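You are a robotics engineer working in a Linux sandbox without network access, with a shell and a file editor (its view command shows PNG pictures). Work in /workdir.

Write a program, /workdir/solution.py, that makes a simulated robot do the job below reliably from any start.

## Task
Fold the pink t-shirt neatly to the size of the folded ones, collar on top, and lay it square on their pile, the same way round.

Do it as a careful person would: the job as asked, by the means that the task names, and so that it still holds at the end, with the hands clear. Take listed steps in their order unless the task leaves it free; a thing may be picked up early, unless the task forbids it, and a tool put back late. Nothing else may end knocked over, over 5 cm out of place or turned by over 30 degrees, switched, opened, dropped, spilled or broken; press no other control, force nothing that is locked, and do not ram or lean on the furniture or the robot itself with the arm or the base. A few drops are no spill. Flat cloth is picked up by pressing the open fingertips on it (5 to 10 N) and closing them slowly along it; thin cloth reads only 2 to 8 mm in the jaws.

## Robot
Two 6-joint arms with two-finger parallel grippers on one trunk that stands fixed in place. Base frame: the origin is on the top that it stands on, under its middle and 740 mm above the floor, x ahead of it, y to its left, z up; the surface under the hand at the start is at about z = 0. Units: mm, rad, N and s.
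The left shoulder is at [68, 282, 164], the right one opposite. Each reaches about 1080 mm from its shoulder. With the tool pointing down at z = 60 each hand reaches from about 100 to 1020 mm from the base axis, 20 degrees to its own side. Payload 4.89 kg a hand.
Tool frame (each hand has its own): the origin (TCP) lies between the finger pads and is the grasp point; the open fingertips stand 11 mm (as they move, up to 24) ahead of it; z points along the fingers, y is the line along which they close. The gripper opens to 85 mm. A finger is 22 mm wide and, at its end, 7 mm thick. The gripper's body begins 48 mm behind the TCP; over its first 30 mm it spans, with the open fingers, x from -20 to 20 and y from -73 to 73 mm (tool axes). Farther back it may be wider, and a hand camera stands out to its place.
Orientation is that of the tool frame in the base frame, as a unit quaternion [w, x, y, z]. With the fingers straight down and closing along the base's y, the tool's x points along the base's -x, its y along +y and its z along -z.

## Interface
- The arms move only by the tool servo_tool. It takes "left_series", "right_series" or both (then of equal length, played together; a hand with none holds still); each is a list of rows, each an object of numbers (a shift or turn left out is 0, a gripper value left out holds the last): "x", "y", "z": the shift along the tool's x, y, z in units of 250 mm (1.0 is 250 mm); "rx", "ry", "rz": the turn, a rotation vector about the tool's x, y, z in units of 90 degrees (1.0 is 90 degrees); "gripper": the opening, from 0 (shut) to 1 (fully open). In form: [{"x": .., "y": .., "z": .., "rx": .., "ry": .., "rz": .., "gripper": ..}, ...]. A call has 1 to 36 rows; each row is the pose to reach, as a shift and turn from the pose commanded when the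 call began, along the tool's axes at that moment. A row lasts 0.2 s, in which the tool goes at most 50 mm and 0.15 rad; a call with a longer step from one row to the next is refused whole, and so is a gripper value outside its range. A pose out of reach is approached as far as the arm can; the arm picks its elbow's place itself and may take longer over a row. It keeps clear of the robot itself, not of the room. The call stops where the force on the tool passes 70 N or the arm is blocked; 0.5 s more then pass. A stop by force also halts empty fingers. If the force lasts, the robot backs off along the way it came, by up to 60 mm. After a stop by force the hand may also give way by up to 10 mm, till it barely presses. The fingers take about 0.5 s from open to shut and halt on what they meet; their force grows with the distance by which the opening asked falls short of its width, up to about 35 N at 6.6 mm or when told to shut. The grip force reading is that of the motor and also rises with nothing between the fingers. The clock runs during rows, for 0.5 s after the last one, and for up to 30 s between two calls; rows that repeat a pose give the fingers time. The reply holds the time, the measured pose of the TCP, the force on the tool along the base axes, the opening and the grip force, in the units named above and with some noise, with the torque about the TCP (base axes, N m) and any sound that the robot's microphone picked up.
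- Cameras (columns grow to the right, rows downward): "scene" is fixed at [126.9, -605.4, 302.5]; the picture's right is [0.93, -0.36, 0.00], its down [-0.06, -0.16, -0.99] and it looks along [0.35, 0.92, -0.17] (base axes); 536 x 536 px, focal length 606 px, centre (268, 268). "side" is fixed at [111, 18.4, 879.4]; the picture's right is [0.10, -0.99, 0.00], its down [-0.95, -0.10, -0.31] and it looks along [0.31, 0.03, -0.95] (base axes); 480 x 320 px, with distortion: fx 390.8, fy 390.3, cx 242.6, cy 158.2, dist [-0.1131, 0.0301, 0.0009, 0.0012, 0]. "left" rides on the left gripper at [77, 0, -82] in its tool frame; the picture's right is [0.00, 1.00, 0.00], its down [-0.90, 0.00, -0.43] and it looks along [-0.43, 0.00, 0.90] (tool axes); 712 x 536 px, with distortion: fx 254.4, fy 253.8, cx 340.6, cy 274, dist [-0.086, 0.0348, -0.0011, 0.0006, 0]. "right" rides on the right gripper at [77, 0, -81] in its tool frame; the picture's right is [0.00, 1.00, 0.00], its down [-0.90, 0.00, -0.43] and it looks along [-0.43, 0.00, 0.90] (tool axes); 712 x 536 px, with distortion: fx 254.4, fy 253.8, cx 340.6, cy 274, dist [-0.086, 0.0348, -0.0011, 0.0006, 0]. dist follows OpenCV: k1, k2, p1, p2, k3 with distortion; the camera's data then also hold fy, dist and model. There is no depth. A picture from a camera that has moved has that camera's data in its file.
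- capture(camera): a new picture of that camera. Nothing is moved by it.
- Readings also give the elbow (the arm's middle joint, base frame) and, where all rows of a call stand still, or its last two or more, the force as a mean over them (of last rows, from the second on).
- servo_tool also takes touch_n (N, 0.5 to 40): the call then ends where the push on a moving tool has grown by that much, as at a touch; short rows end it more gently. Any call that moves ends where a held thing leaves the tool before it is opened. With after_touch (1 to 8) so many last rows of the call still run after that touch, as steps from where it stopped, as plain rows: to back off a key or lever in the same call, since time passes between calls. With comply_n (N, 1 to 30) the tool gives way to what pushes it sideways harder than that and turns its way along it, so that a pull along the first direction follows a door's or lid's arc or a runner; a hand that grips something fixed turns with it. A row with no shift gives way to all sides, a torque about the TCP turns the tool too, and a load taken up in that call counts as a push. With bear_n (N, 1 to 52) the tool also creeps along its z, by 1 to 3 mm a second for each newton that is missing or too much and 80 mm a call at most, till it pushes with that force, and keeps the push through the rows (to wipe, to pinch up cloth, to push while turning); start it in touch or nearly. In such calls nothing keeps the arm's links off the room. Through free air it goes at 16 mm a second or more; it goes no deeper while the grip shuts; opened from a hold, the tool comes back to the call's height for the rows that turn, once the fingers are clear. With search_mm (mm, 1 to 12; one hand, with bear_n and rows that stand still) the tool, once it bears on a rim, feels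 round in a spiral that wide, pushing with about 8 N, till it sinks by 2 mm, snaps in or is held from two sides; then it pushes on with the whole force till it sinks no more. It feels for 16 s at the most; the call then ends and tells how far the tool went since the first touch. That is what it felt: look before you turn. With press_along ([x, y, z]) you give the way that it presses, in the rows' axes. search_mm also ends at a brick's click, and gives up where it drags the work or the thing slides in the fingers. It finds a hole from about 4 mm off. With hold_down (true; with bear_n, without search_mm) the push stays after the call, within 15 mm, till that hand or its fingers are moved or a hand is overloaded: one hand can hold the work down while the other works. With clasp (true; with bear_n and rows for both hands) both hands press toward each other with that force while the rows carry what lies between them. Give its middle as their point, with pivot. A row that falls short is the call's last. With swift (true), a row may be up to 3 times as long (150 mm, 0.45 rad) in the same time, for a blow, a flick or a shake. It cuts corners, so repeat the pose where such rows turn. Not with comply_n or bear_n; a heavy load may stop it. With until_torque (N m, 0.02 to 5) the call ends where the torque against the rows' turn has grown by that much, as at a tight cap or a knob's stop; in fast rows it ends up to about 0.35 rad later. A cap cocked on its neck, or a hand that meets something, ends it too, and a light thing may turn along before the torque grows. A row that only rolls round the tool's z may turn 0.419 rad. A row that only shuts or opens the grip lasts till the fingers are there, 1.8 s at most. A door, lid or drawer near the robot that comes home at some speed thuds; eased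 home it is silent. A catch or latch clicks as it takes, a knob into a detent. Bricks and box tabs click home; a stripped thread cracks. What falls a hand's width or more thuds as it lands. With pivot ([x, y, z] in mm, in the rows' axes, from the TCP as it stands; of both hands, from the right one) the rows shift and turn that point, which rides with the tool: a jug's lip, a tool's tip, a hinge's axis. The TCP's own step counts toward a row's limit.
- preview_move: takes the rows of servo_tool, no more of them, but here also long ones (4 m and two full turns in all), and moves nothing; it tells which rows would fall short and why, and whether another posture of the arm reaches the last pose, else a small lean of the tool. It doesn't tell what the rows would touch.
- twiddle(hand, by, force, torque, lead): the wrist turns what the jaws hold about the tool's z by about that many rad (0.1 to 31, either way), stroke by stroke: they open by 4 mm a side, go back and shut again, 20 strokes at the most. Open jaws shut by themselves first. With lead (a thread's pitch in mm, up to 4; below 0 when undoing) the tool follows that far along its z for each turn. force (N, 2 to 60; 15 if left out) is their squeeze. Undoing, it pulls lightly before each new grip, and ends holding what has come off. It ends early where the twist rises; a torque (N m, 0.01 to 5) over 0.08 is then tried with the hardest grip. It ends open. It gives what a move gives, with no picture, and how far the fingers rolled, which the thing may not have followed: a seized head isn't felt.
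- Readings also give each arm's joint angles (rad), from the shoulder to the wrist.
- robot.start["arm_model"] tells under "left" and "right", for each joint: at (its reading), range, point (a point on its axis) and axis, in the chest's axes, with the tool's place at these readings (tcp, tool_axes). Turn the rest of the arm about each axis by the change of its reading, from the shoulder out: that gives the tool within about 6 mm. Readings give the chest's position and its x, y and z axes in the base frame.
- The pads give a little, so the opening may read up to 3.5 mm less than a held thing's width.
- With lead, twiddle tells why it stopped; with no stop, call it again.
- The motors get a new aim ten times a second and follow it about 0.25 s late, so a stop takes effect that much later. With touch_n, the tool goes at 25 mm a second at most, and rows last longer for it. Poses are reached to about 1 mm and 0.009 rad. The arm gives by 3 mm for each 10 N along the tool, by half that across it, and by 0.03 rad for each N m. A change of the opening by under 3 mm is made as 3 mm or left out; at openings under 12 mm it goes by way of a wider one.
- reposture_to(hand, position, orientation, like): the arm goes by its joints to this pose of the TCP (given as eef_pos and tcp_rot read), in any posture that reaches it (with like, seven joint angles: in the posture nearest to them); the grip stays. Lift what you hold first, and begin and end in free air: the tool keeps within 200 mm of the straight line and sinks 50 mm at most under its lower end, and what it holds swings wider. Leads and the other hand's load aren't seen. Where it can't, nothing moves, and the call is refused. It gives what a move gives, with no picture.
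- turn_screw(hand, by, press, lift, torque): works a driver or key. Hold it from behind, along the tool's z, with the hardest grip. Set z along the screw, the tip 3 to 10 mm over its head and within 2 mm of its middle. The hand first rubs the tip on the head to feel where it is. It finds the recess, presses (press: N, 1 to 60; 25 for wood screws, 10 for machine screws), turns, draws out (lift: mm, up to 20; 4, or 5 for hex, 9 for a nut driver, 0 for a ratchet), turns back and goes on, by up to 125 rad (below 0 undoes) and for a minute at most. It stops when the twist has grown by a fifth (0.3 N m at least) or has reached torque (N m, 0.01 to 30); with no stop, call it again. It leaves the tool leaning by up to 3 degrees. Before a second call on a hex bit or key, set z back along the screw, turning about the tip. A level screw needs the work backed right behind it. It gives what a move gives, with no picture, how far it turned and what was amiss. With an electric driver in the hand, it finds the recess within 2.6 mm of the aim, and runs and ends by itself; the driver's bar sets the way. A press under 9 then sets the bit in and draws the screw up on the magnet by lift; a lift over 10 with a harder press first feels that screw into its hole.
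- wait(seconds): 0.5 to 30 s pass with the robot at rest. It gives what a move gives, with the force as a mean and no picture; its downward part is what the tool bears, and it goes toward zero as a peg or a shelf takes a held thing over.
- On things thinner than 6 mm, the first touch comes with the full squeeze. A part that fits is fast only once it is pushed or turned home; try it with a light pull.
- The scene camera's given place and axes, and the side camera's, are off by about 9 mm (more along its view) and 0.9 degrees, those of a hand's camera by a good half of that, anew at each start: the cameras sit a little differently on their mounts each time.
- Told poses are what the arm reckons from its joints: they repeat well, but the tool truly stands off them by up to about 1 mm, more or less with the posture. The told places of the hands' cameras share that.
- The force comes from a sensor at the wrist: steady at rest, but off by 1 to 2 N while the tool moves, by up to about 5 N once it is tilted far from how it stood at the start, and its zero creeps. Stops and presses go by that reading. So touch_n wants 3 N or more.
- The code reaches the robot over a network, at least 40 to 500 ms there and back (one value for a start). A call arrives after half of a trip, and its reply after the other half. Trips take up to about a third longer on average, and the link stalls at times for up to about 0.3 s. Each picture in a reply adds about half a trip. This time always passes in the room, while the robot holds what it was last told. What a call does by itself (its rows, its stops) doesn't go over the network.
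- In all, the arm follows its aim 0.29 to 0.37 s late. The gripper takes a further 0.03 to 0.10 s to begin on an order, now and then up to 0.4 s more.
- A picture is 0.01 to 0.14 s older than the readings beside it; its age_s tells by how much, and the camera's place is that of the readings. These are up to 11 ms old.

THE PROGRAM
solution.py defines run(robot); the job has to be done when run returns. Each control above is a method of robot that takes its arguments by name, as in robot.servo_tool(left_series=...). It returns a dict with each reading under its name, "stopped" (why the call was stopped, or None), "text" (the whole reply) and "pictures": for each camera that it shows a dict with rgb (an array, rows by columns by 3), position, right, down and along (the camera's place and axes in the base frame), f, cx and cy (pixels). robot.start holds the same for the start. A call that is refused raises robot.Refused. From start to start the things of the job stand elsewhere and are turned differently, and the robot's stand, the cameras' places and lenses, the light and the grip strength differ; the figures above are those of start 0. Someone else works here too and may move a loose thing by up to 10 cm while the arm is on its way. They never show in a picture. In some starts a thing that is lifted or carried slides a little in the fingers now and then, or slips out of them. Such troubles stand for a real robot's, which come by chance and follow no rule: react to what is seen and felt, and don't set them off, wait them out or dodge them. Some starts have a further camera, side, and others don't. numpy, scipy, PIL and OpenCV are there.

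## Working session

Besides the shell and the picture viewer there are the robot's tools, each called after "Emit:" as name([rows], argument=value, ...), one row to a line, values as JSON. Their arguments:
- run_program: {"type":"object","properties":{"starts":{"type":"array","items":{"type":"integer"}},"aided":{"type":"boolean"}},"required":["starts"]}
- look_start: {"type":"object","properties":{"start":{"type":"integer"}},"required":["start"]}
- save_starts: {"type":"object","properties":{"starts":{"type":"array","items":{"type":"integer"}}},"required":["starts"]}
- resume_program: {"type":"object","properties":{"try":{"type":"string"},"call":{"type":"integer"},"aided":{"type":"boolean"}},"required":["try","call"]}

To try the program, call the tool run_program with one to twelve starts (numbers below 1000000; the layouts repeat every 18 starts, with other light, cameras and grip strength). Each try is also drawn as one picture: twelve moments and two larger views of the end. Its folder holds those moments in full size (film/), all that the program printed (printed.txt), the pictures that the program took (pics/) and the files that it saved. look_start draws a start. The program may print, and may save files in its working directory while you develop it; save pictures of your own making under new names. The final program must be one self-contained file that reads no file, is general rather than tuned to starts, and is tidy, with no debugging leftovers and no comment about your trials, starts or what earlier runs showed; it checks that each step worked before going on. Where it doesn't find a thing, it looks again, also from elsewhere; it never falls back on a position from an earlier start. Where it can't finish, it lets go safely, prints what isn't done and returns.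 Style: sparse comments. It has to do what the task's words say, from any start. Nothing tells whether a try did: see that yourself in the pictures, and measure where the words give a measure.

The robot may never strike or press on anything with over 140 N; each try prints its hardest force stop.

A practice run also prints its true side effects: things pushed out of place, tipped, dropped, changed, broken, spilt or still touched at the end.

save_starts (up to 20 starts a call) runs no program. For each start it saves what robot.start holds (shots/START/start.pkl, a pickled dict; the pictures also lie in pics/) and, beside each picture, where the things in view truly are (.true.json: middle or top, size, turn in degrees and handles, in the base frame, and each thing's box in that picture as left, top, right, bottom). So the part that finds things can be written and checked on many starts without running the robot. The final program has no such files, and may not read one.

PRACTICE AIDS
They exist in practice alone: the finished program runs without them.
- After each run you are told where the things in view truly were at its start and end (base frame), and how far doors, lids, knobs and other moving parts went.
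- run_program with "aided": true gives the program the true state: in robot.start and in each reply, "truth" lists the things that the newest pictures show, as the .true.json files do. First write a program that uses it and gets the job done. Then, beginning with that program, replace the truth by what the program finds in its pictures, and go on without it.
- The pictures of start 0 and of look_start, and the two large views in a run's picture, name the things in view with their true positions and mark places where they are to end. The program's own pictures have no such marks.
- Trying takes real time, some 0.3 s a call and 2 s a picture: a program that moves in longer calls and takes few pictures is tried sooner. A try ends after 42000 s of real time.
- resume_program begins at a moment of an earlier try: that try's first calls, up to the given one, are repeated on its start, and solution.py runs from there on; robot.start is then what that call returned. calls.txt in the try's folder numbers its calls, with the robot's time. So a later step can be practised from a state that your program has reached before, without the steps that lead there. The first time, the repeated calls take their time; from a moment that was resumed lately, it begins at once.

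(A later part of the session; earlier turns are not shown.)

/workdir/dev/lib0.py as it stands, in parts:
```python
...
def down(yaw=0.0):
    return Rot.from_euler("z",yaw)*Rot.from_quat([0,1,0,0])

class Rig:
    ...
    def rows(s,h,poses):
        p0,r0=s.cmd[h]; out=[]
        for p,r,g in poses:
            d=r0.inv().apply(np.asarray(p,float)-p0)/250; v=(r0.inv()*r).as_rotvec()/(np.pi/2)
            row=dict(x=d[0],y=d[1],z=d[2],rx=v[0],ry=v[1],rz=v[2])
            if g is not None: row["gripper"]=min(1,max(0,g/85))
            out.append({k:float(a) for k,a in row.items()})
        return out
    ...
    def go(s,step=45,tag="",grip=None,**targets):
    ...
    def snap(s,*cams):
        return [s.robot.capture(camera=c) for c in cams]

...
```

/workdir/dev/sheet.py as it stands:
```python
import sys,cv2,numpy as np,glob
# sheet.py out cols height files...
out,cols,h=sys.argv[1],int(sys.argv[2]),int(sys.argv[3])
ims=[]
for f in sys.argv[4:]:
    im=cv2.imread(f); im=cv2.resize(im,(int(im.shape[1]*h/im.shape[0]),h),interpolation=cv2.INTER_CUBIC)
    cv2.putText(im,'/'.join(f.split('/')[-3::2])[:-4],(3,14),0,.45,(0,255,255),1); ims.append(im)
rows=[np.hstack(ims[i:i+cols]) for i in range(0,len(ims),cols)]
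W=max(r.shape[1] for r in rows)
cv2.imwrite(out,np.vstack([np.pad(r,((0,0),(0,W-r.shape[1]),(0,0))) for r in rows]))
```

Emit:
run_program(starts=[5,15,0], aided=true)

```text
start 5: the program ran to its end; ended at 63 s after 32 calls; force stops 0; side effects: none; picture: runs/004_start5/film.png
truly, at the start (base frame, mm): pink t-shirt middle [423.0, 42.0, 2.0], its own corners (two of the hem, then the upper outer ends) [[218.0, 192.0, 2.0], [218.0, -109.0, 2.0], [524.0, -188.0, 3.0], [523.0, 272.0, 3.0]], the middle of its top edge [603.0, 42.0, 2.0], 100% lying open; folded t-shirt middle [472.0, -341.0, 30.0], turned -103.0 degrees; folded t-shirt middle [474.0, -349.0, 10.0], turned -105.0 degrees
truly, at the end (base frame, mm): pink t-shirt middle [479.0, -366.0, 54.0], its own corners (two of the hem, then the upper outer ends) [[490.0, -269.0, 52.0], [492.0, -421.0, 49.0], [517.0, -362.0, 64.0], [569.0, -272.0, 1.0]], the middle of its top edge [512.0, -473.0, 28.0], 29% lying open; folded t-shirt middle [472.0, -341.0, 30.0], turned -103.0 degrees; folded t-shirt middle [474.0, -349.0, 10.0], turned -105.0 degrees
]
lift t 17.4 real 64 stop None ('left', [545.8, -50.7, 350.5], [0.1, 0.8, -0.5], 4.4, 8.9) ('right', [224.5, -49.2, 350.9], [0.3, 0.1, -0.4], 4.0, 13.9) []
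S1 t 20.6 real 79 stop None ('left', [545.3, 169.9, 171.6], [-0.2, 0.0, 0.0], 4.4, 9.6) ('right', [223.7, 169.9, 170.5], [0.2, -0.4, -0.2], 4.0, 14.2) []
S2 t 23.8 real 104 stop None ('left', [545.6, -11.8, 34.1], [-0.2, 0.8, 0.5], 4.4, 8.9) ('right', [223.5, -12.0, 35.7], [0.1, 0.7, 0.7], 4.4, 14.6) []
release t 26.4 real 64 stop None ('left', [545.7, -12.0, 124.4], [0.2, 0.2, 0.2], 20.4, 0.1) ('right', [223.6, -11.7, 125.6], [0.0, -0.3, -0.5], 20.4, 0.2) []
look t 28.8 real 6 stop None ('left', [499.8, 260.0, 296.6], [1.0, 0.7, -0.1], 20.4, 0.0) ('right', [330.3, -39.6, 297.4], [-0.4, 0.3, -0.5], 20.4, 0.1) []
[{'name': 'pink t-shirt', 'centre': [404.0, 46.0, 7.0], 'corners': [[597.0, 112.0, 6.0], [199.0, 115.0, 2.0], [205.0, -29.0, 21.0], [567.0, -25.0, 16.0]], 'top_z': 23.0, 'own_corners': [[205.0, 38.0, 2.0], [202.0, 14.0, 2.0], [508.0, 98.0, 6.0], [498.0, -31.0, 1.0]], 'lies_open': 0.5, 'neck': [582.0, 63.0, 2.0]}]
in2 t 31.6 real 5 stop None ('left', [390.0, 140.0, 127.5], [0.5, 0.4, 0.4], 40.4, 0.1) ('right', [390.0, -19.9, 126.2], [-0.1, 0.3, 0.2], 40.4, 0.0) []
above2 t 32.9 real 11 stop None ('left', [389.8, 140.1, 33.2], [0.3, 0.4, 0.2], 40.4, 0.0) ('right', [389.6, -20.4, 33.1], [0.1, -0.2, 0.6], 40.4, 0.1) []
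pinch t 47.4 real 398 stop None ('left', [389.1, 140.9, 23.9], [-1.1, 1.2, 7.4], 0.0, 29.6) ('right', [390.1, -19.7, 28.9], [0.9, -1.7, 6.8], 6.4, 22.1) []
lift2 t 50.1 real 70 stop None ('left', [489.1, 139.5, 272.4], [0.3, 0.1, -0.4], 0.0, 30.4) ('right', [489.8, -21.1, 271.6], [0.1, -0.2, -1.2], 6.4, 21.2) []
carry t 53.7 real 87 stop None ('left', [590.5, -247.7, 266.4], [0.7, 0.2, 0.2], 0.0, 30.1) ('right', [561.3, -426.4, 264.8], [0.3, 0.5, -0.6], 6.4, 21.3) []
    ['left hand out of reach, approached as far as the arm can: row 13 (row 13: joint 3 at its end (1 is at the shoulder); short by 23.0 mm and 0.017 rad)']
lay t 57.1 real 97 stop None ('left', [399.9, -207.4, 79.0], [0.4, -0.1, 0.4], 0.0, 30.1) ('right', [371.1, -383.3, 78.1], [1.2, 0.0, 0.5], 6.4, 20.6) []
release t 59.4 real 37 stop None ('left', [399.7, -207.2, 169.0], [0.0, 0.2, -0.5], 20.0, 0.0) ('right', [371.2, -383.5, 168.0], [0.1, 0.0, -0.8], 20.4, 0.1) []
look t 62.8 real 7 stop None ('left', [378.0, 187.8, 296.7], [0.4, 0.3, 0.3], 20.0, 0.0) ('right', [495.5, -329.0, 256.2], [0.1, -0.5, -0.5], 20.4, 0.0) []

start 15: the program ran to its end; ended at 71 s after 32 calls; force stops 0; side effects: none; picture: runs/004_start15/film.png
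truly, at the start (base frame, mm): pink t-shirt middle [347.0, 38.0, 2.0], its own corners (two of the hem, then the upper outer ends) [[141.0, 188.0, 2.0], [142.0, -113.0, 2.0], [448.0, -192.0, 3.0], [447.0, 268.0, 3.0]], the middle of its top edge [527.0, 39.0, 2.0], 100% lying open; folded t-shirt middle [310.0, -401.0, 30.0], turned -90.0 degrees
truly, at the end (base frame, mm): pink t-shirt middle [377.0, -440.0, 51.0], its own corners (two of the hem, then the upper outer ends) [[412.0, -314.0, 27.0], [364.0, -509.0, 1.0], [412.0, -426.0, 58.0], [436.0, -315.0, 1.0]], the middle of its top edge [429.0, -513.0, 2.0], 28% lying open; folded t-shirt middle [310.0, -401.0, 30.0], turned -90.0 degrees; folded t-shirt middle [316.0, -407.0, 10.0], turned -92.0 degrees
.2], 3.6, 37.8) []
S2 t 26.2 real 107 stop None ('left', [545.0, -25.4, 29.7], [-1.4, 0.1, -0.5], 3.2, 37.1) ('right', [223.4, -25.7, 31.4], [0.5, -1.3, 0.1], 3.2, 37.7) []
release t 33.9 real 150 stop None ('left', [545.2, -76.0, 104.1], [-1.2, -0.1, -1.6], 20.0, 0.0) ('right', [223.3, -75.8, 105.1], [0.2, -0.9, -0.4], 20.4, 0.1) []
look t 36.7 real 6 stop None ('left', [500.6, 259.6, 298.2], [0.1, -0.1, -0.1], 20.0, 0.0) ('right', [329.9, -37.4, 297.3], [0.1, -0.4, -0.5], 20.4, 0.1) []
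[{'name': 'pink t-shirt', 'centre': [405.0, 48.0, 7.0], 'corners': [[582.0, 128.0, 3.0], [200.0, 123.0, 5.0], [204.0, -31.0, 8.0], [567.0, -26.0, 8.0]], 'top_z': 23.0, 'own_corners': [[205.0, 47.0, 2.0], [205.0, 24.0, 2.0], [499.0, 85.0, 5.0], [492.0, -26.0, 1.0]], 'lies_open': 0.5, 'neck': [582.0, 63.0, 2.0]}]
in2 t 40.8 real 6 stop None ('left', [390.3, 139.9, 127.9], [0.2, 0.7, 0.2], 40.0, 0.1) ('right', [389.1, -19.4, 126.2], [0.0, -0.1, 0.1], 40.4, 0.0) []
above2 t 42.2 real 15 stop None ('left', [389.4, 141.1, 34.1], [-0.1, -0.1, 0.4], 40.0, 0.1) ('right', [389.6, -20.0, 32.4], [0.2, -0.1, 0.3], 40.4, 0.1) []
pinch t 54.0 real 321 stop None ('left', [389.8, 140.8, 24.5], [-1.0, 1.1, 6.6], 0.0, 30.5) ('right', [389.7, -19.3, 28.4], [-0.2, -1.0, 7.1], 7.6, 11.3) []
lift2 t 56.9 real 75 stop None ('left', [490.1, 139.0, 271.2], [0.0, 0.0, -0.2], 0.0, 30.7) ('right', [489.7, -19.2, 271.9], [0.3, -0.3, -0.6], 7.2, 8.9) []
carry t 61.3 real 76 stop None ('left', [425.1, -321.8, 264.2], [0.4, 0.4, -0.2], 0.0, 30.4) ('right', [423.4, -480.3, 268.2], [0.3, 0.0, -0.4], 7.2, 8.5) []
lay t 64.3 real 45 stop None ('left', [324.2, -321.7, 164.1], [0.8, -0.7, -1.3], 0.0, 30.3) ('right', [314.4, -480.3, 161.8], [1.1, -0.7, -0.2], 6.8, 8.6) []
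    ['left hand out of reach, approached as far as the arm can: row 7 (row 7: the arm would meet the other arm; short by 33.0 mm and 0.07 rad)', 'right hand out of reach, approached as far as the arm can: row 7 (row 7: the arm would meet the other arm; short by 22.0 mm and 0.052 rad)']
release t 66.6 real 32 stop None ('left', [316.5, -321.9, 193.1], [0.8, -0.2, -1.2], 20.0, 0.1) ('right', [310.1, -480.5, 177.5], [1.3, -0.5, -0.7], 20.0, 0.1) []
    ["right hand out of reach, approached as far as the arm can: row 5 (row 5: the arm would meet the robot's body; short by 14.0 mm and 0.0 rad)"]
look t 70.1 real 8 stop None ('left', [586.5, 149.5, 257.7], [-0.3, 0.3, 1.2], 20.0, 0.0) ('right', [509.2, -400.4, 226.2], [-1.1, 0.0, 0.5], 20.0, 0.0) []

start 0: the program ran to its end; ended at 62 s after 32 calls; force stops 0; side effects: none; picture: runs/004_start0/film.png
truly, at the start (base frame, mm): pink t-shirt middle [378.0, 42.0, 2.0], its own corners (two of the hem, then the upper outer ends) [[150.0, 155.0, 2.0], [201.0, -141.0, 2.0], [516.0, -168.0, 3.0], [438.0, 286.0, 3.0]], the middle of its top edge [555.0, 72.0, 2.0], 100% lying open; folded t-shirt middle [280.0, -343.0, 30.0], turned -86.0 degrees; folded t-shirt middle [287.0, -348.0, 10.0], turned -88.0 degrees
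truly, at the end (base frame, mm): pink t-shirt middle [359.0, -383.0, 45.0], its own corners (two of the hem, then the upper outer ends) [[390.0, -262.0, 2.0], [376.0, -412.0, 18.0], [385.0, -365.0, 56.0], [424.0, -240.0, 1.0]], the middle of its top edge [414.0, -438.0, 2.0], 29% lying open; folded t-shirt middle [280.0, -343.0, 30.0], turned -86.0 degrees; folded t-shirt middle [287.0, -348.0, 10.0], turned -88.0 degrees
1.1], 4.9, 3.9) []
S1 t 21.3 real 61 stop None ('left', [546.3, 170.1, 171.2], [-0.1, -0.1, 0.0], 4.3, 4.6) ('right', [223.5, 169.3, 172.7], [0.0, 0.2, -0.4], 4.9, 4.4) []
S2 t 25.4 real 159 stop None ('left', [545.8, -31.0, 30.1], [1.5, 0.2, 2.5], 4.3, 3.7) ('right', [223.1, -31.6, 32.9], [1.7, 0.4, 0.5], 3.2, 34.9) []
release t 29.2 real 78 stop None ('left', [546.2, -82.3, 104.7], [1.4, 0.6, 2.1], 20.5, 0.0) ('right', [224.8, -82.5, 106.3], [0.8, 0.6, 0.1], 20.5, 0.0) []
look t 32.6 real 8 stop None ('left', [500.5, 259.2, 298.1], [0.3, 0.3, 0.2], 20.5, 0.1) ('right', [330.2, -40.9, 298.5], [-0.4, 0.4, -0.1], 20.5, 0.1) []
[{'name': 'pink t-shirt', 'centre': [403.0, 44.0, 7.0], 'corners': [[596.0, 115.0, 6.0], [199.0, 120.0, 2.0], [202.0, -30.0, 14.0], [569.0, -27.0, 7.0]], 'top_z': 21.0, 'own_corners': [[199.0, 43.0, 2.0], [201.0, 20.0, 2.0], [503.0, 103.0, 5.0], [497.0, -45.0, 3.0]], 'lies_open': 0.48, 'neck': [582.0, 67.0, 2.0]}]
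in2 t 35.9 real 6 stop None ('left', [390.1, 139.8, 128.0], [0.4, 0.3, 0.4], 28.4, 0.1) ('right', [389.5, -21.1, 128.3], [-0.3, 0.7, -0.7], 28.4, 0.0) []
above2 t 37.4 real 14 stop None ('left', [389.3, 139.6, 33.5], [-0.2, 0.2, 0.2], 28.4, 0.0) ('right', [389.7, -20.8, 34.5], [0.2, 0.5, -0.3], 28.4, 0.1) []
pinch t 46.7 real 253 stop None ('left', [389.6, 139.9, 24.4], [-0.8, 1.0, 6.8], 0.0, 28.2) ('right', [389.9, -20.6, 28.3], [-0.8, -0.8, 7.0], 5.1, 7.2) []
lift2 t 49.6 real 70 stop None ('left', [489.5, 139.7, 270.8], [-0.4, 0.0, 0.2], 0.0, 28.3) ('right', [489.9, -19.1, 270.9], [0.2, 0.5, -0.9], 4.9, 6.3) []
carry t 53.5 real 80 stop None ('left', [386.3, -255.4, 265.1], [0.6, 0.3, 0.6], 0.0, 27.7) ('right', [399.7, -413.7, 268.2], [-0.2, 0.9, -1.3], 4.9, 6.4) []
lay t 56.1 real 54 stop None ('left', [286.0, -261.4, 166.9], [0.7, 1.3, 1.1], 0.0, 28.4) ('right', [314.6, -419.4, 183.1], [0.1, 0.3, -0.3], 4.9, 6.2) []
    ["right hand out of reach, approached as far as the arm can: row 6 (row 6: the arm would meet the robot's body; short by 21.0 mm and 0.052 rad)"]
release t 58.0 real 41 stop None ('left', [283.2, -261.6, 176.0], [-0.3, 1.4, 0.0], 20.0, 0.0) ('right', [313.4, -420.1, 189.5], [-0.6, 0.4, -0.4], 19.7, 0.1) []
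    ["right hand out of reach, approached as far as the arm can: row 4 (row 4: the arm would meet the robot's body; short by 4.0 mm and 0.0 rad)"]
look t 61.3 real 8 stop None ('left', [592.8, 162.7, 215.4], [-0.4, -1.0, 0.4], 20.0, 0.0) ('right', [515.3, -325.4, 219.0], [0.2, 0.8, 0.0], 19.7, 0.1) []
```

```bash
cd /workdir; for s in 5 15 0; do head -9 runs/004_start$s/printed.txt | cut -c1-220; done; ls runs/004_start5/pics | grep png | tr '\n' ' '
for s in 5 15 0; do p=runs/004_start$s/pics; fs=$(ls $p/*.png | grep -v /000_); python3 dev/sheet.py view/s$s.png 4 400 $fs; done
```

```text
{'op': 40, 'tilt': 0, 'drag': 50}
in t 3.6 real 6 stop None ('left', [563.8, -48.7, 130.1], [0.1, 0.4, -0.3], 40.8, 0.1) ('right', [242.9, -50.3, 130.6], [0.4, -0.2, -0.3], 40.0, 0.1) []
above t 5.7 real 8 stop None ('left', [563.7, -49.8, 30.8], [0.1, 0.6, 0.2], 40.8, 0.0) ('right', [242.9, -50.7, 30.2], [0.0, 0.2, 0.4], 40.0, 0.0) []
pinch t 14.2 real 181 stop None ('left', [563.8, -50.9, 25.8], [1.2, 0.4, 6.6], 4.4, 9.4) ('right', [243.0, -50.0, 26.6], [-0.4, -1.3, 8.0], 4.4, 14.5) []
lift t 17.4 real 64 stop None ('left', [545.8, -50.7, 350.5], [0.1, 0.8, -0.5], 4.4, 8.9) ('right', [224.5, -49.2, 350.9], [0.3, 0.1, -0.4], 4.0, 13.9) []
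S1 t 20.6 real 79 stop None ('left', [545.3, 169.9, 171.6], [-0.2, 0.0, 0.0], 4.4, 9.6) ('right', [223.7, 169.9, 170.5], [0.2, -0.4, -0.2], 4.0, 14.2) []
S2 t 23.8 real 104 stop None ('left', [545.6, -11.8, 34.1], [-0.2, 0.8, 0.5], 4.4, 8.9) ('right', [223.5, -12.0, 35.7], [0.1, 0.7, 0.7], 4.4, 14.6) []
release t 26.4 real 64 stop None ('left', [545.7, -12.0, 124.4], [0.2, 0.2, 0.2], 20.4, 0.1) ('right', [223.6, -11.7, 125.6], [0.0, -0.3, -0.5], 20.4, 0.2) []
look t 28.8 real 6 stop None ('left', [499.8, 260.0, 296.6], [1.0, 0.7, -0.1], 20.4, 0.0) ('right', [330.3, -39.6, 297.4], [-0.4, 0.3, -0.5], 20.4, 0.1) []
{'op': 40, 'tilt': 0.6, 'drag': 50}
in t 3.5 real 6 stop None ('left', [486.7, -53.2, 130.2], [-0.2, 0.7, -0.1], 40.4, 0.0) ('right', [166.6, -54.5, 130.2], [0.5, -0.4, 0.5], 40.0, 0.1) []
above t 5.0 real 4 stop None ('left', [486.4, -53.1, 30.2], [0.5, 0.2, 0.2], 40.0, 0.0) ('right', [167.1, -54.5, 30.4], [0.5, -0.2, 0.3], 40.0, 0.0) []
pinch t 14.5 real 208 stop None ('left', [487.2, -54.0, 27.0], [0.5, 0.0, 7.0], 3.2, 37.9) ('right', [167.5, -54.1, 26.2], [-0.1, 0.3, 8.2], 5.6, 5.0) []
lift t 18.5 real 74 stop None ('left', [546.7, -50.9, 350.2], [-0.9, 0.7, -0.2], 3.2, 37.4) ('right', [224.0, -47.7, 351.5], [0.8, 0.0, -0.4], 3.6, 37.6) []
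S1 t 22.4 real 103 stop None ('left', [546.2, 170.1, 171.6], [-0.9, 0.0, 0.1], 3.2, 38.1) ('right', [222.7, 170.9, 170.0], [0.8, -0.4, -0.2], 3.6, 37.8) []
S2 t 26.2 real 107 stop None ('left', [545.0, -25.4, 29.7], [-1.4, 0.1, -0.5], 3.2, 37.1) ('right', [223.4, -25.7, 31.4], [0.5, -1.3, 0.1], 3.2, 37.7) []
release t 33.9 real 150 stop None ('left', [545.2, -76.0, 104.1], [-1.2, -0.1, -1.6], 20.0, 0.0) ('right', [223.3, -75.8, 105.1], [0.2, -0.9, -0.4], 20.4, 0.1) []
look t 36.7 real 6 stop None ('left', [500.6, 259.6, 298.2], [0.1, -0.1, -0.1], 20.0, 0.0) ('right', [329.9, -37.4, 297.3], [0.1, -0.4, -0.5], 20.4, 0.1) []
{'op': 28, 'tilt': 0.6, 'drag': 90}
in t 3.4 real 6 stop None ('left', [531.9, -24.4, 130.0], [0.0, 0.2, 0.0], 28.1, 0.0) ('right', [215.3, -79.5, 129.8], [0.4, 0.8, -0.5], 28.1, 0.2) []
above t 5.6 real 15 stop None ('left', [530.9, -25.2, 29.9], [0.4, 0.5, 0.4], 28.1, 0.0) ('right', [215.5, -79.5, 29.5], [0.3, 0.6, 0.3], 28.1, 0.0) []
pinch t 13.9 real 154 stop None ('left', [531.4, -25.8, 27.0], [0.0, 0.1, 6.3], 4.3, 4.2) ('right', [216.0, -79.1, 26.6], [0.9, 1.1, 3.1], 4.9, 3.8) []
lift t 17.5 real 62 stop None ('left', [546.9, -90.5, 349.8], [0.0, 0.3, -0.2], 4.3, 4.2) ('right', [224.1, -91.0, 353.0], [0.9, 0.8, -1.1], 4.9, 3.9) []
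S1 t 21.3 real 61 stop None ('left', [546.3, 170.1, 171.2], [-0.1, -0.1, 0.0], 4.3, 4.6) ('right', [223.5, 169.3, 172.7], [0.0, 0.2, -0.4], 4.9, 4.4) []
S2 t 25.4 real 159 stop None ('left', [545.8, -31.0, 30.1], [1.5, 0.2, 2.5], 4.3, 3.7) ('right', [223.1, -31.6, 32.9], [1.7, 0.4, 0.5], 3.2, 34.9) []
release t 29.2 real 78 stop None ('left', [546.2, -82.3, 104.7], [1.4, 0.6, 2.1], 20.5, 0.0) ('right', [224.8, -82.5, 106.3], [0.8, 0.6, 0.1], 20.5, 0.0) []
look t 32.6 real 8 stop None ('left', [500.5, 259.2, 298.1], [0.3, 0.3, 0.2], 20.5, 0.1) ('right', [330.2, -40.9, 298.5], [-0.4, 0.4, -0.1], 20.5, 0.1) []
000_left.png 000_right.png 000_scene.png 000_side.png 006_right.png 008_scene.png 009_right.png 011_scene.png 012_right.png 014_right.png 018_side.png 019_left.png 020_right.png 021_scene.png 027_scene.png 029_scene.png 030_right.png 035_side.png 036_right.png 037_scene.png 
```

View /workdir/view/s5.png

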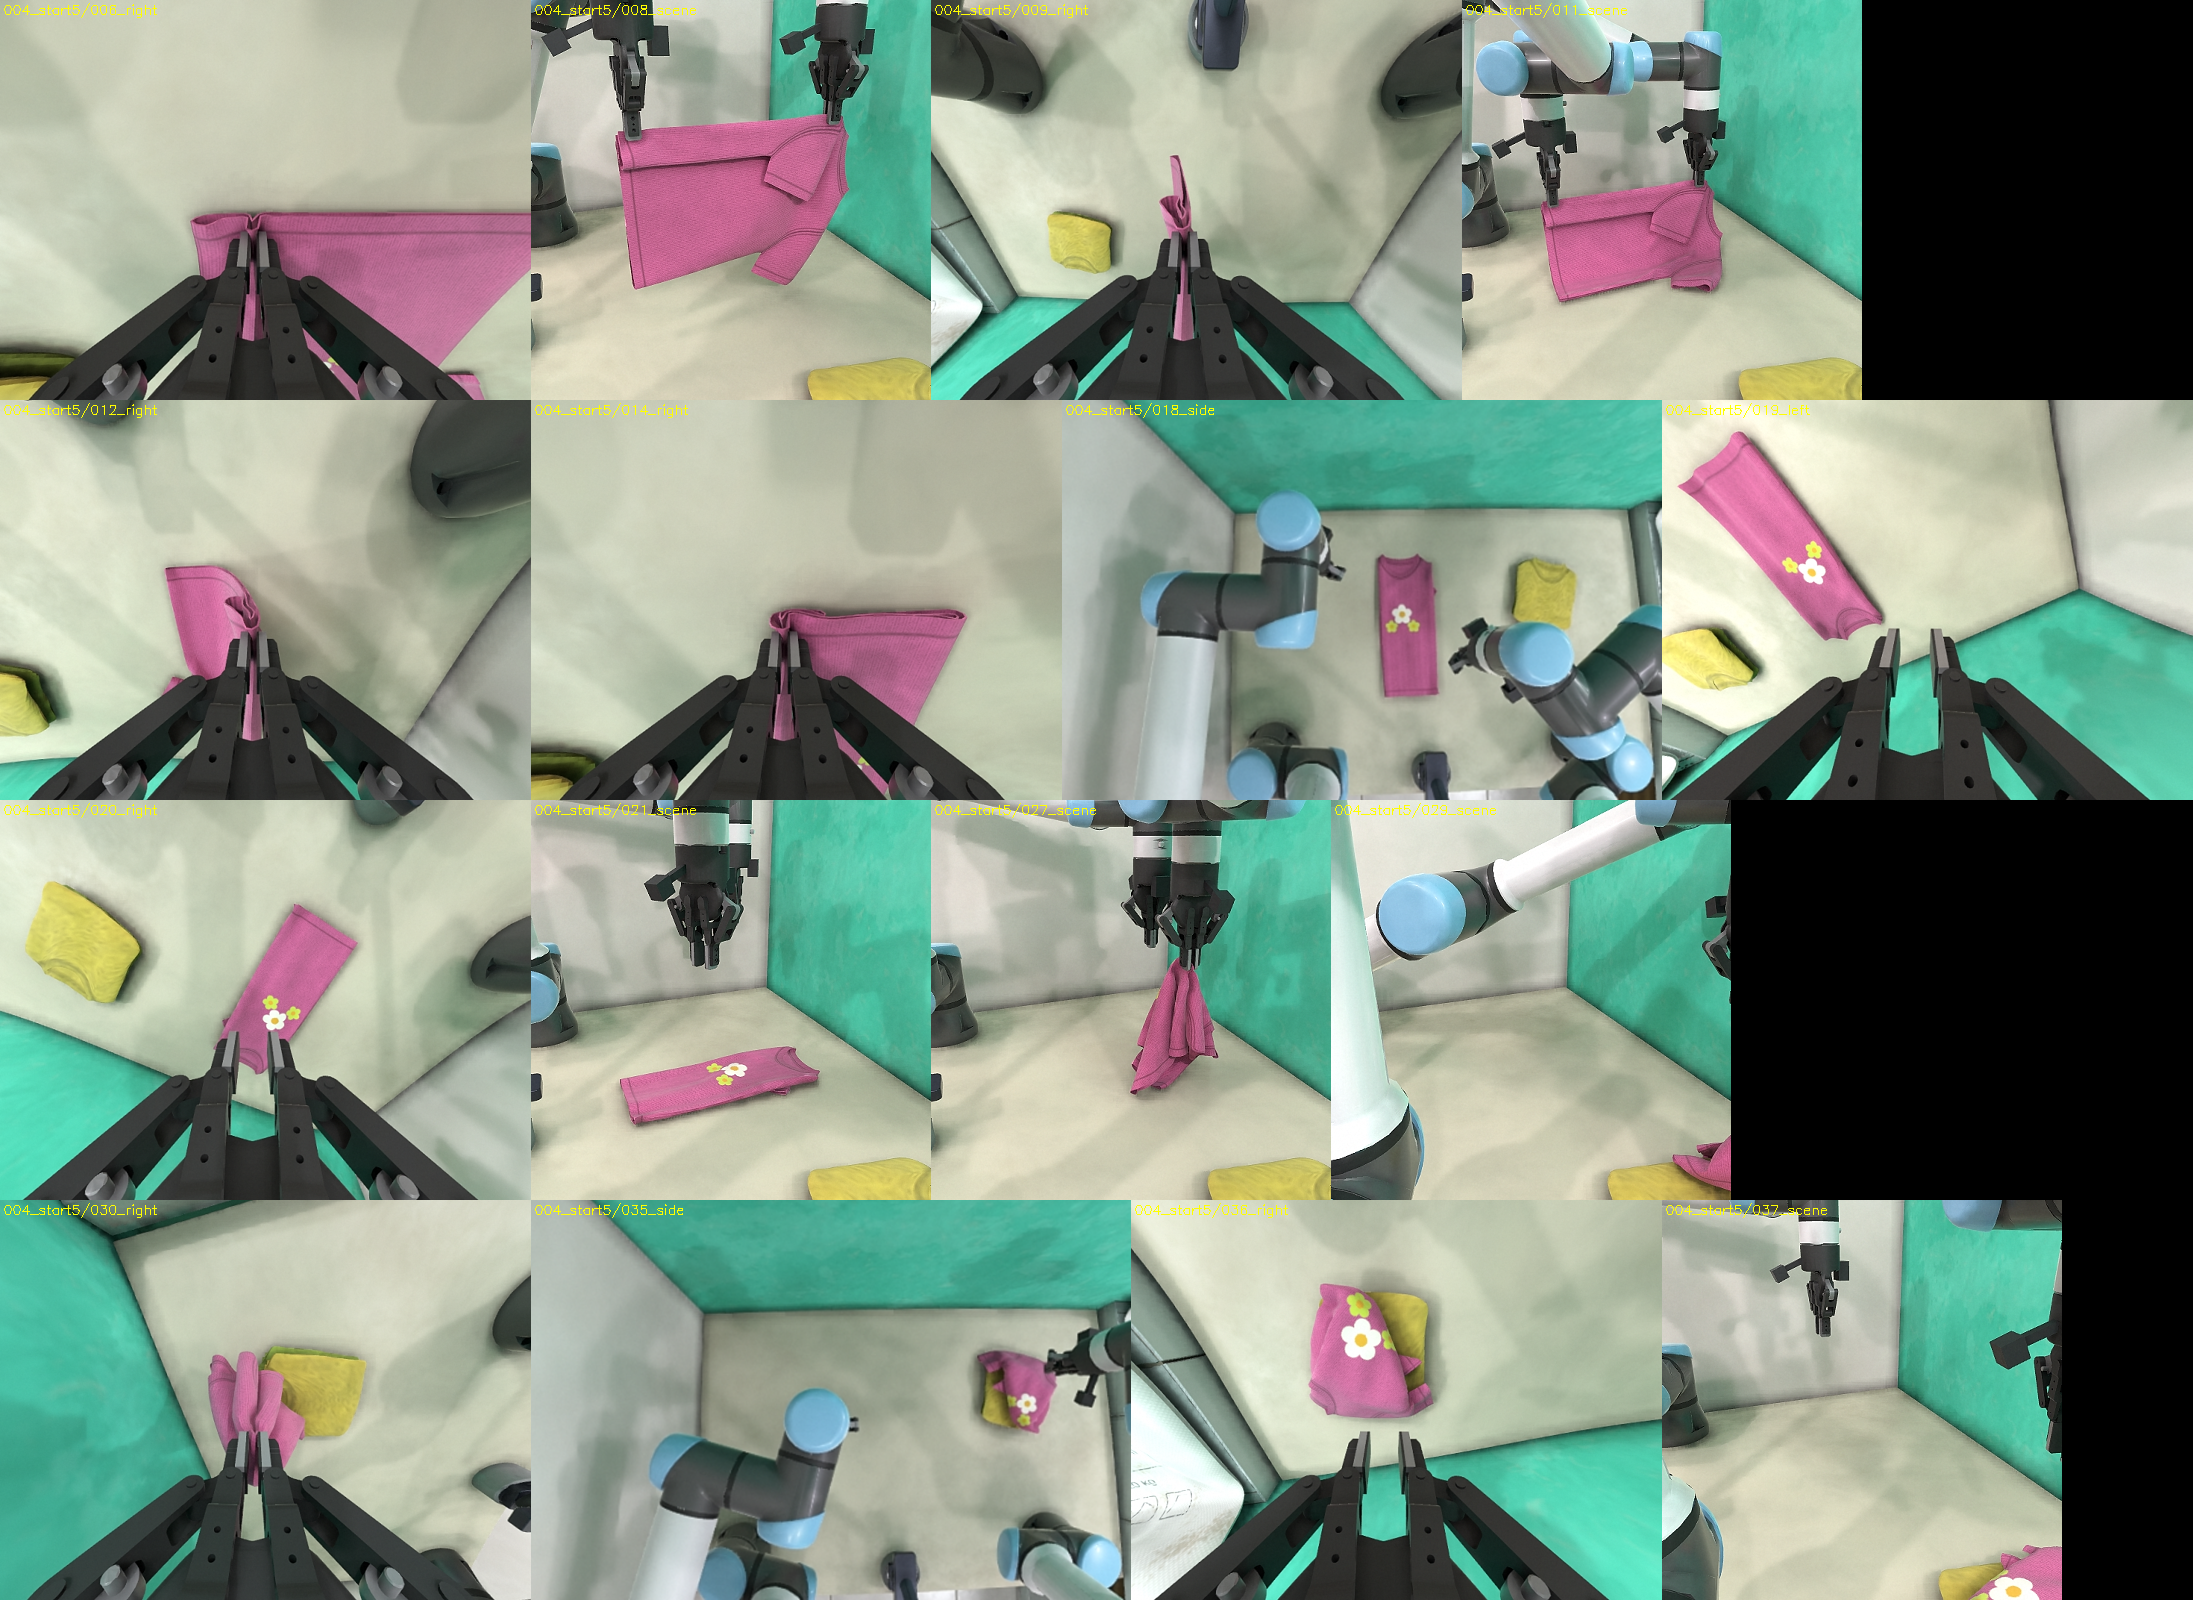

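```bash
cd /workdir; python3 dev/sheet.py view/a.png 3 480 runs/004_start{15,0}/pics/{012_right,014_right,020_right}.png runs/004_start{5,15,0}/pics/021_scene.png; cat runs/004_start15/calls.txt | head -14;  ls runs/004_start15/film
```

```text
1 3.5 s servo_tool
2 5.0 s servo_tool
3 14.5 s servo_tool
4 14.8 s capture
5 18.5 s servo_tool
6 18.8 s capture
7 19.2 s capture
8 22.4 s servo_tool
9 22.7 s capture
10 23.0 s capture
11 26.2 s servo_tool
12 26.5 s capture
13 33.9 s servo_tool
14 36.7 s servo_tool
00_0s.png
01_5s.png
02_14s.png
03_19s.png
04_23s.png
05_34s.png
06_54s.png
07_57s.png
08_62s.png
09_67s.png
10_71s.png
11_71s.png
```

View /workdir/view/a.png

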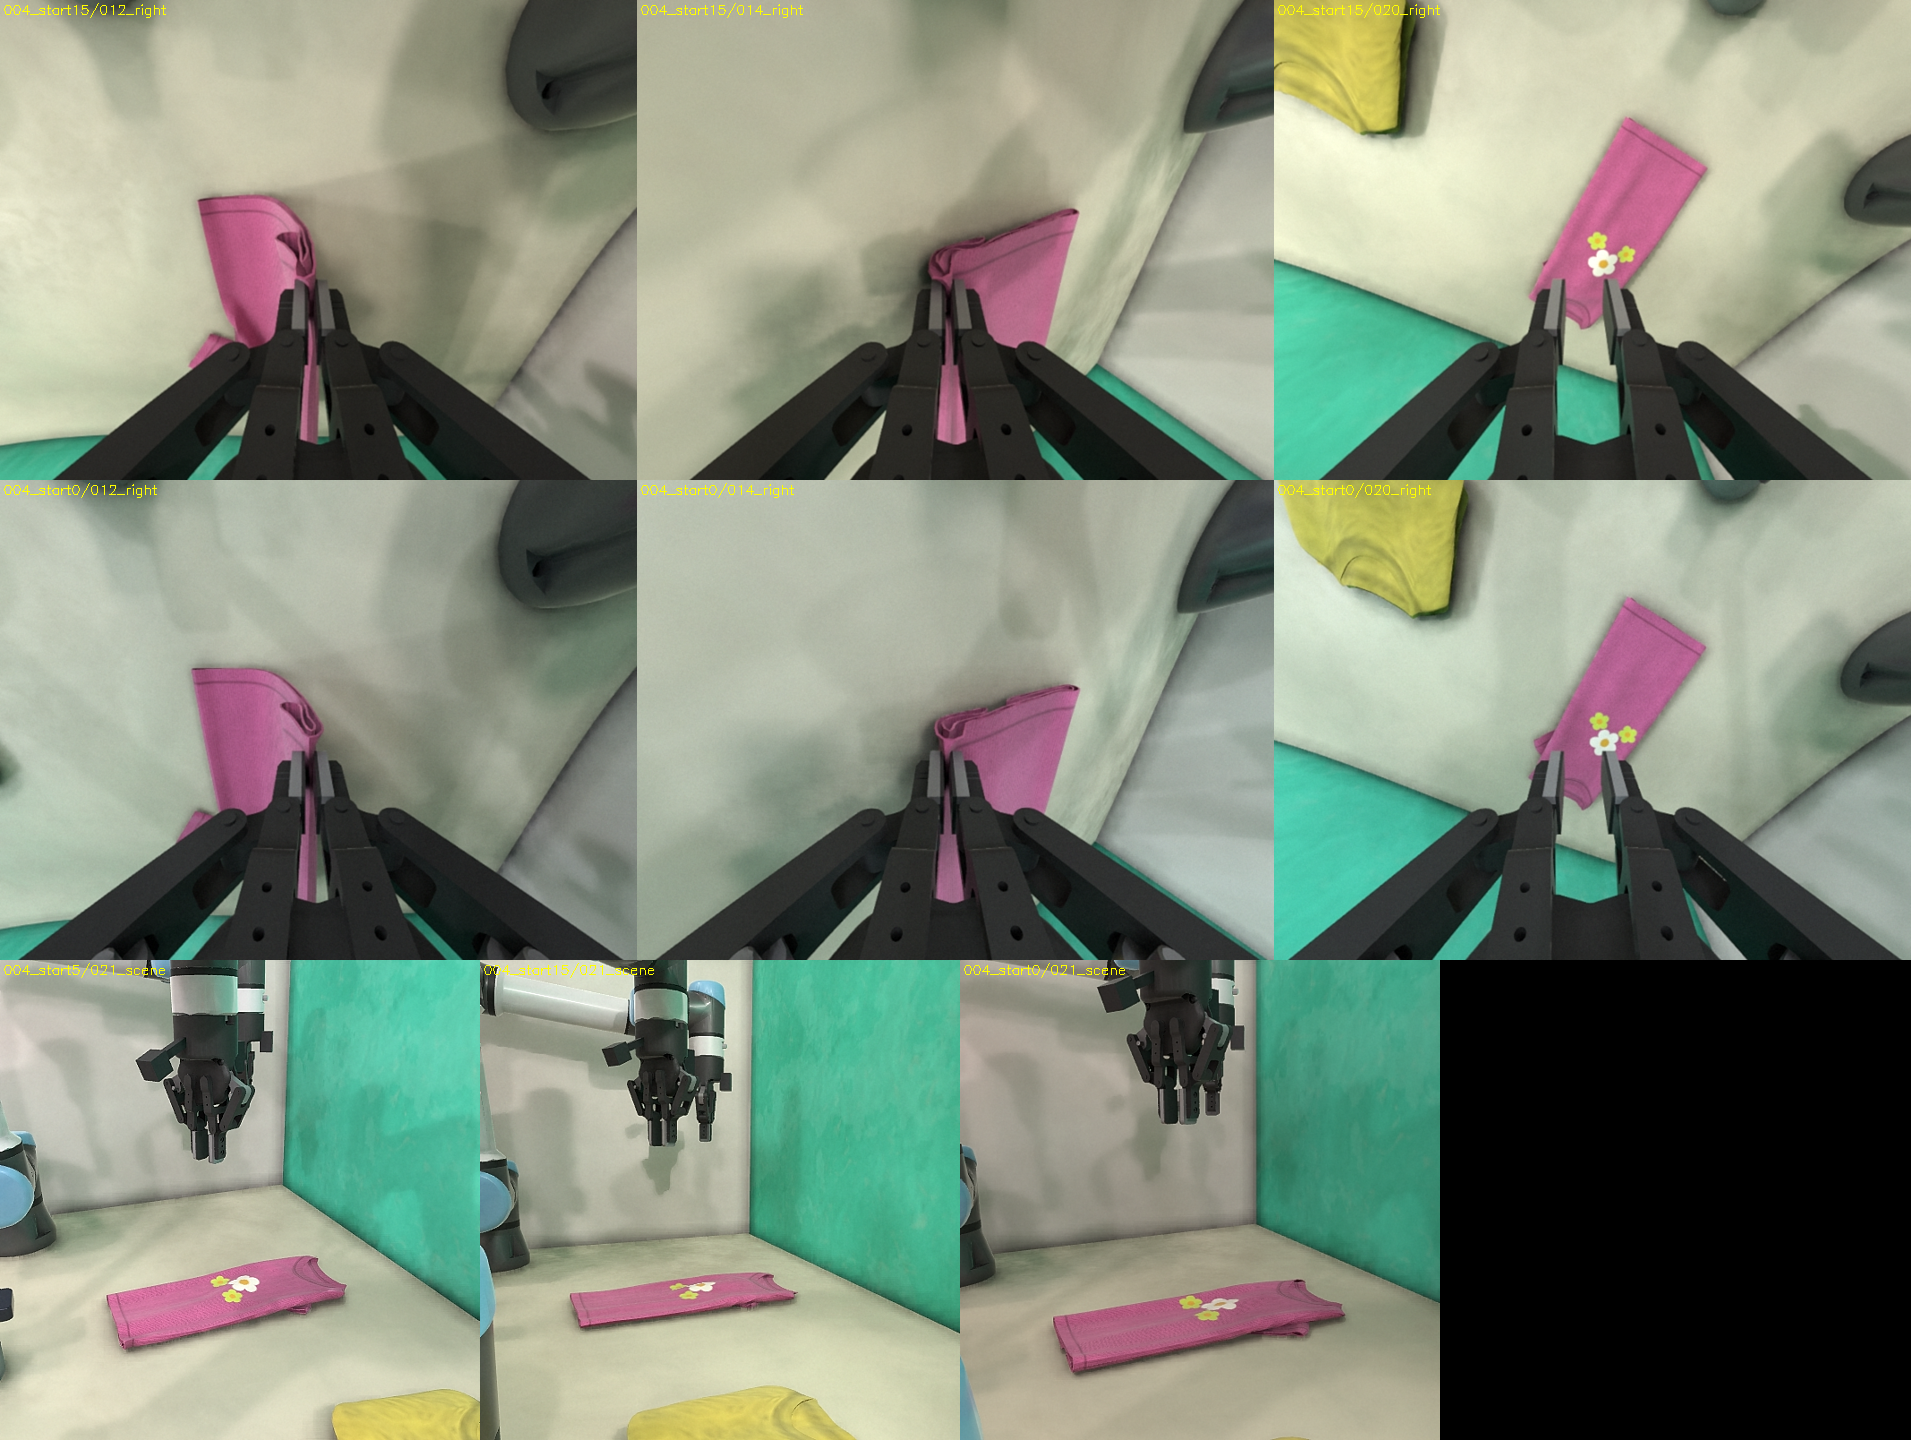

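```bash
cd /workdir; cat > dev/e3.py <<'EOF'
def run(robot):
    g=Rig(robot)
    g.go(left=(np.array([420,150,330]),down(0)),right=(np.array([420,-300,330]),down(0)),tag="look")
    g.snap("left","right")
    g.go(left=(np.array([330,100,400]),Rot.from_euler("y",.7)*down(0)),right=(np.array([420,-400,330]),Rot.from_euler("x",-.7)*down(0)),tag="look")
    g.snap("left","right")
    g.go(left=(np.array([420,150,330]),down(0)),right=(np.array([420,-300,330]),down(0)),tag="look")
    def pv(tag,**plans):
        r=robot.preview_move(**{h+"_series":g.rows(h,p) for h,p in plans.items()})
        print(tag,{k:v for k,v in r.items() if k!="pictures"})
    for z in (80,280):
      for tilt in (-.5,0,.4,.8):
        R=Rot.from_euler("y",tilt)*down(np.pi/2)
        pv(f"z{z} tilt{tilt}",right=[(np.array([x,-400,z]),R,None) for x in range(420,120,-10)])
    for y in (-250,-330):
        pv(f"left y{y}",left=[(np.array([x,y,80]),down(-np.pi/2),None) for x in range(400,100,-10)],right=[(np.array([500,-560,300]),down(0),None)]*30)
    pv("gap",left=[(np.array([400,150-5*k,80]),down(-np.pi/2),None) for k in range(30)],right=[(np.array([400,-50,80]),down(np.pi/2),None)]*30)
EOF
cat dev/lib0.py dev/e3.py > solution.py
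```

```text
(no output)
```

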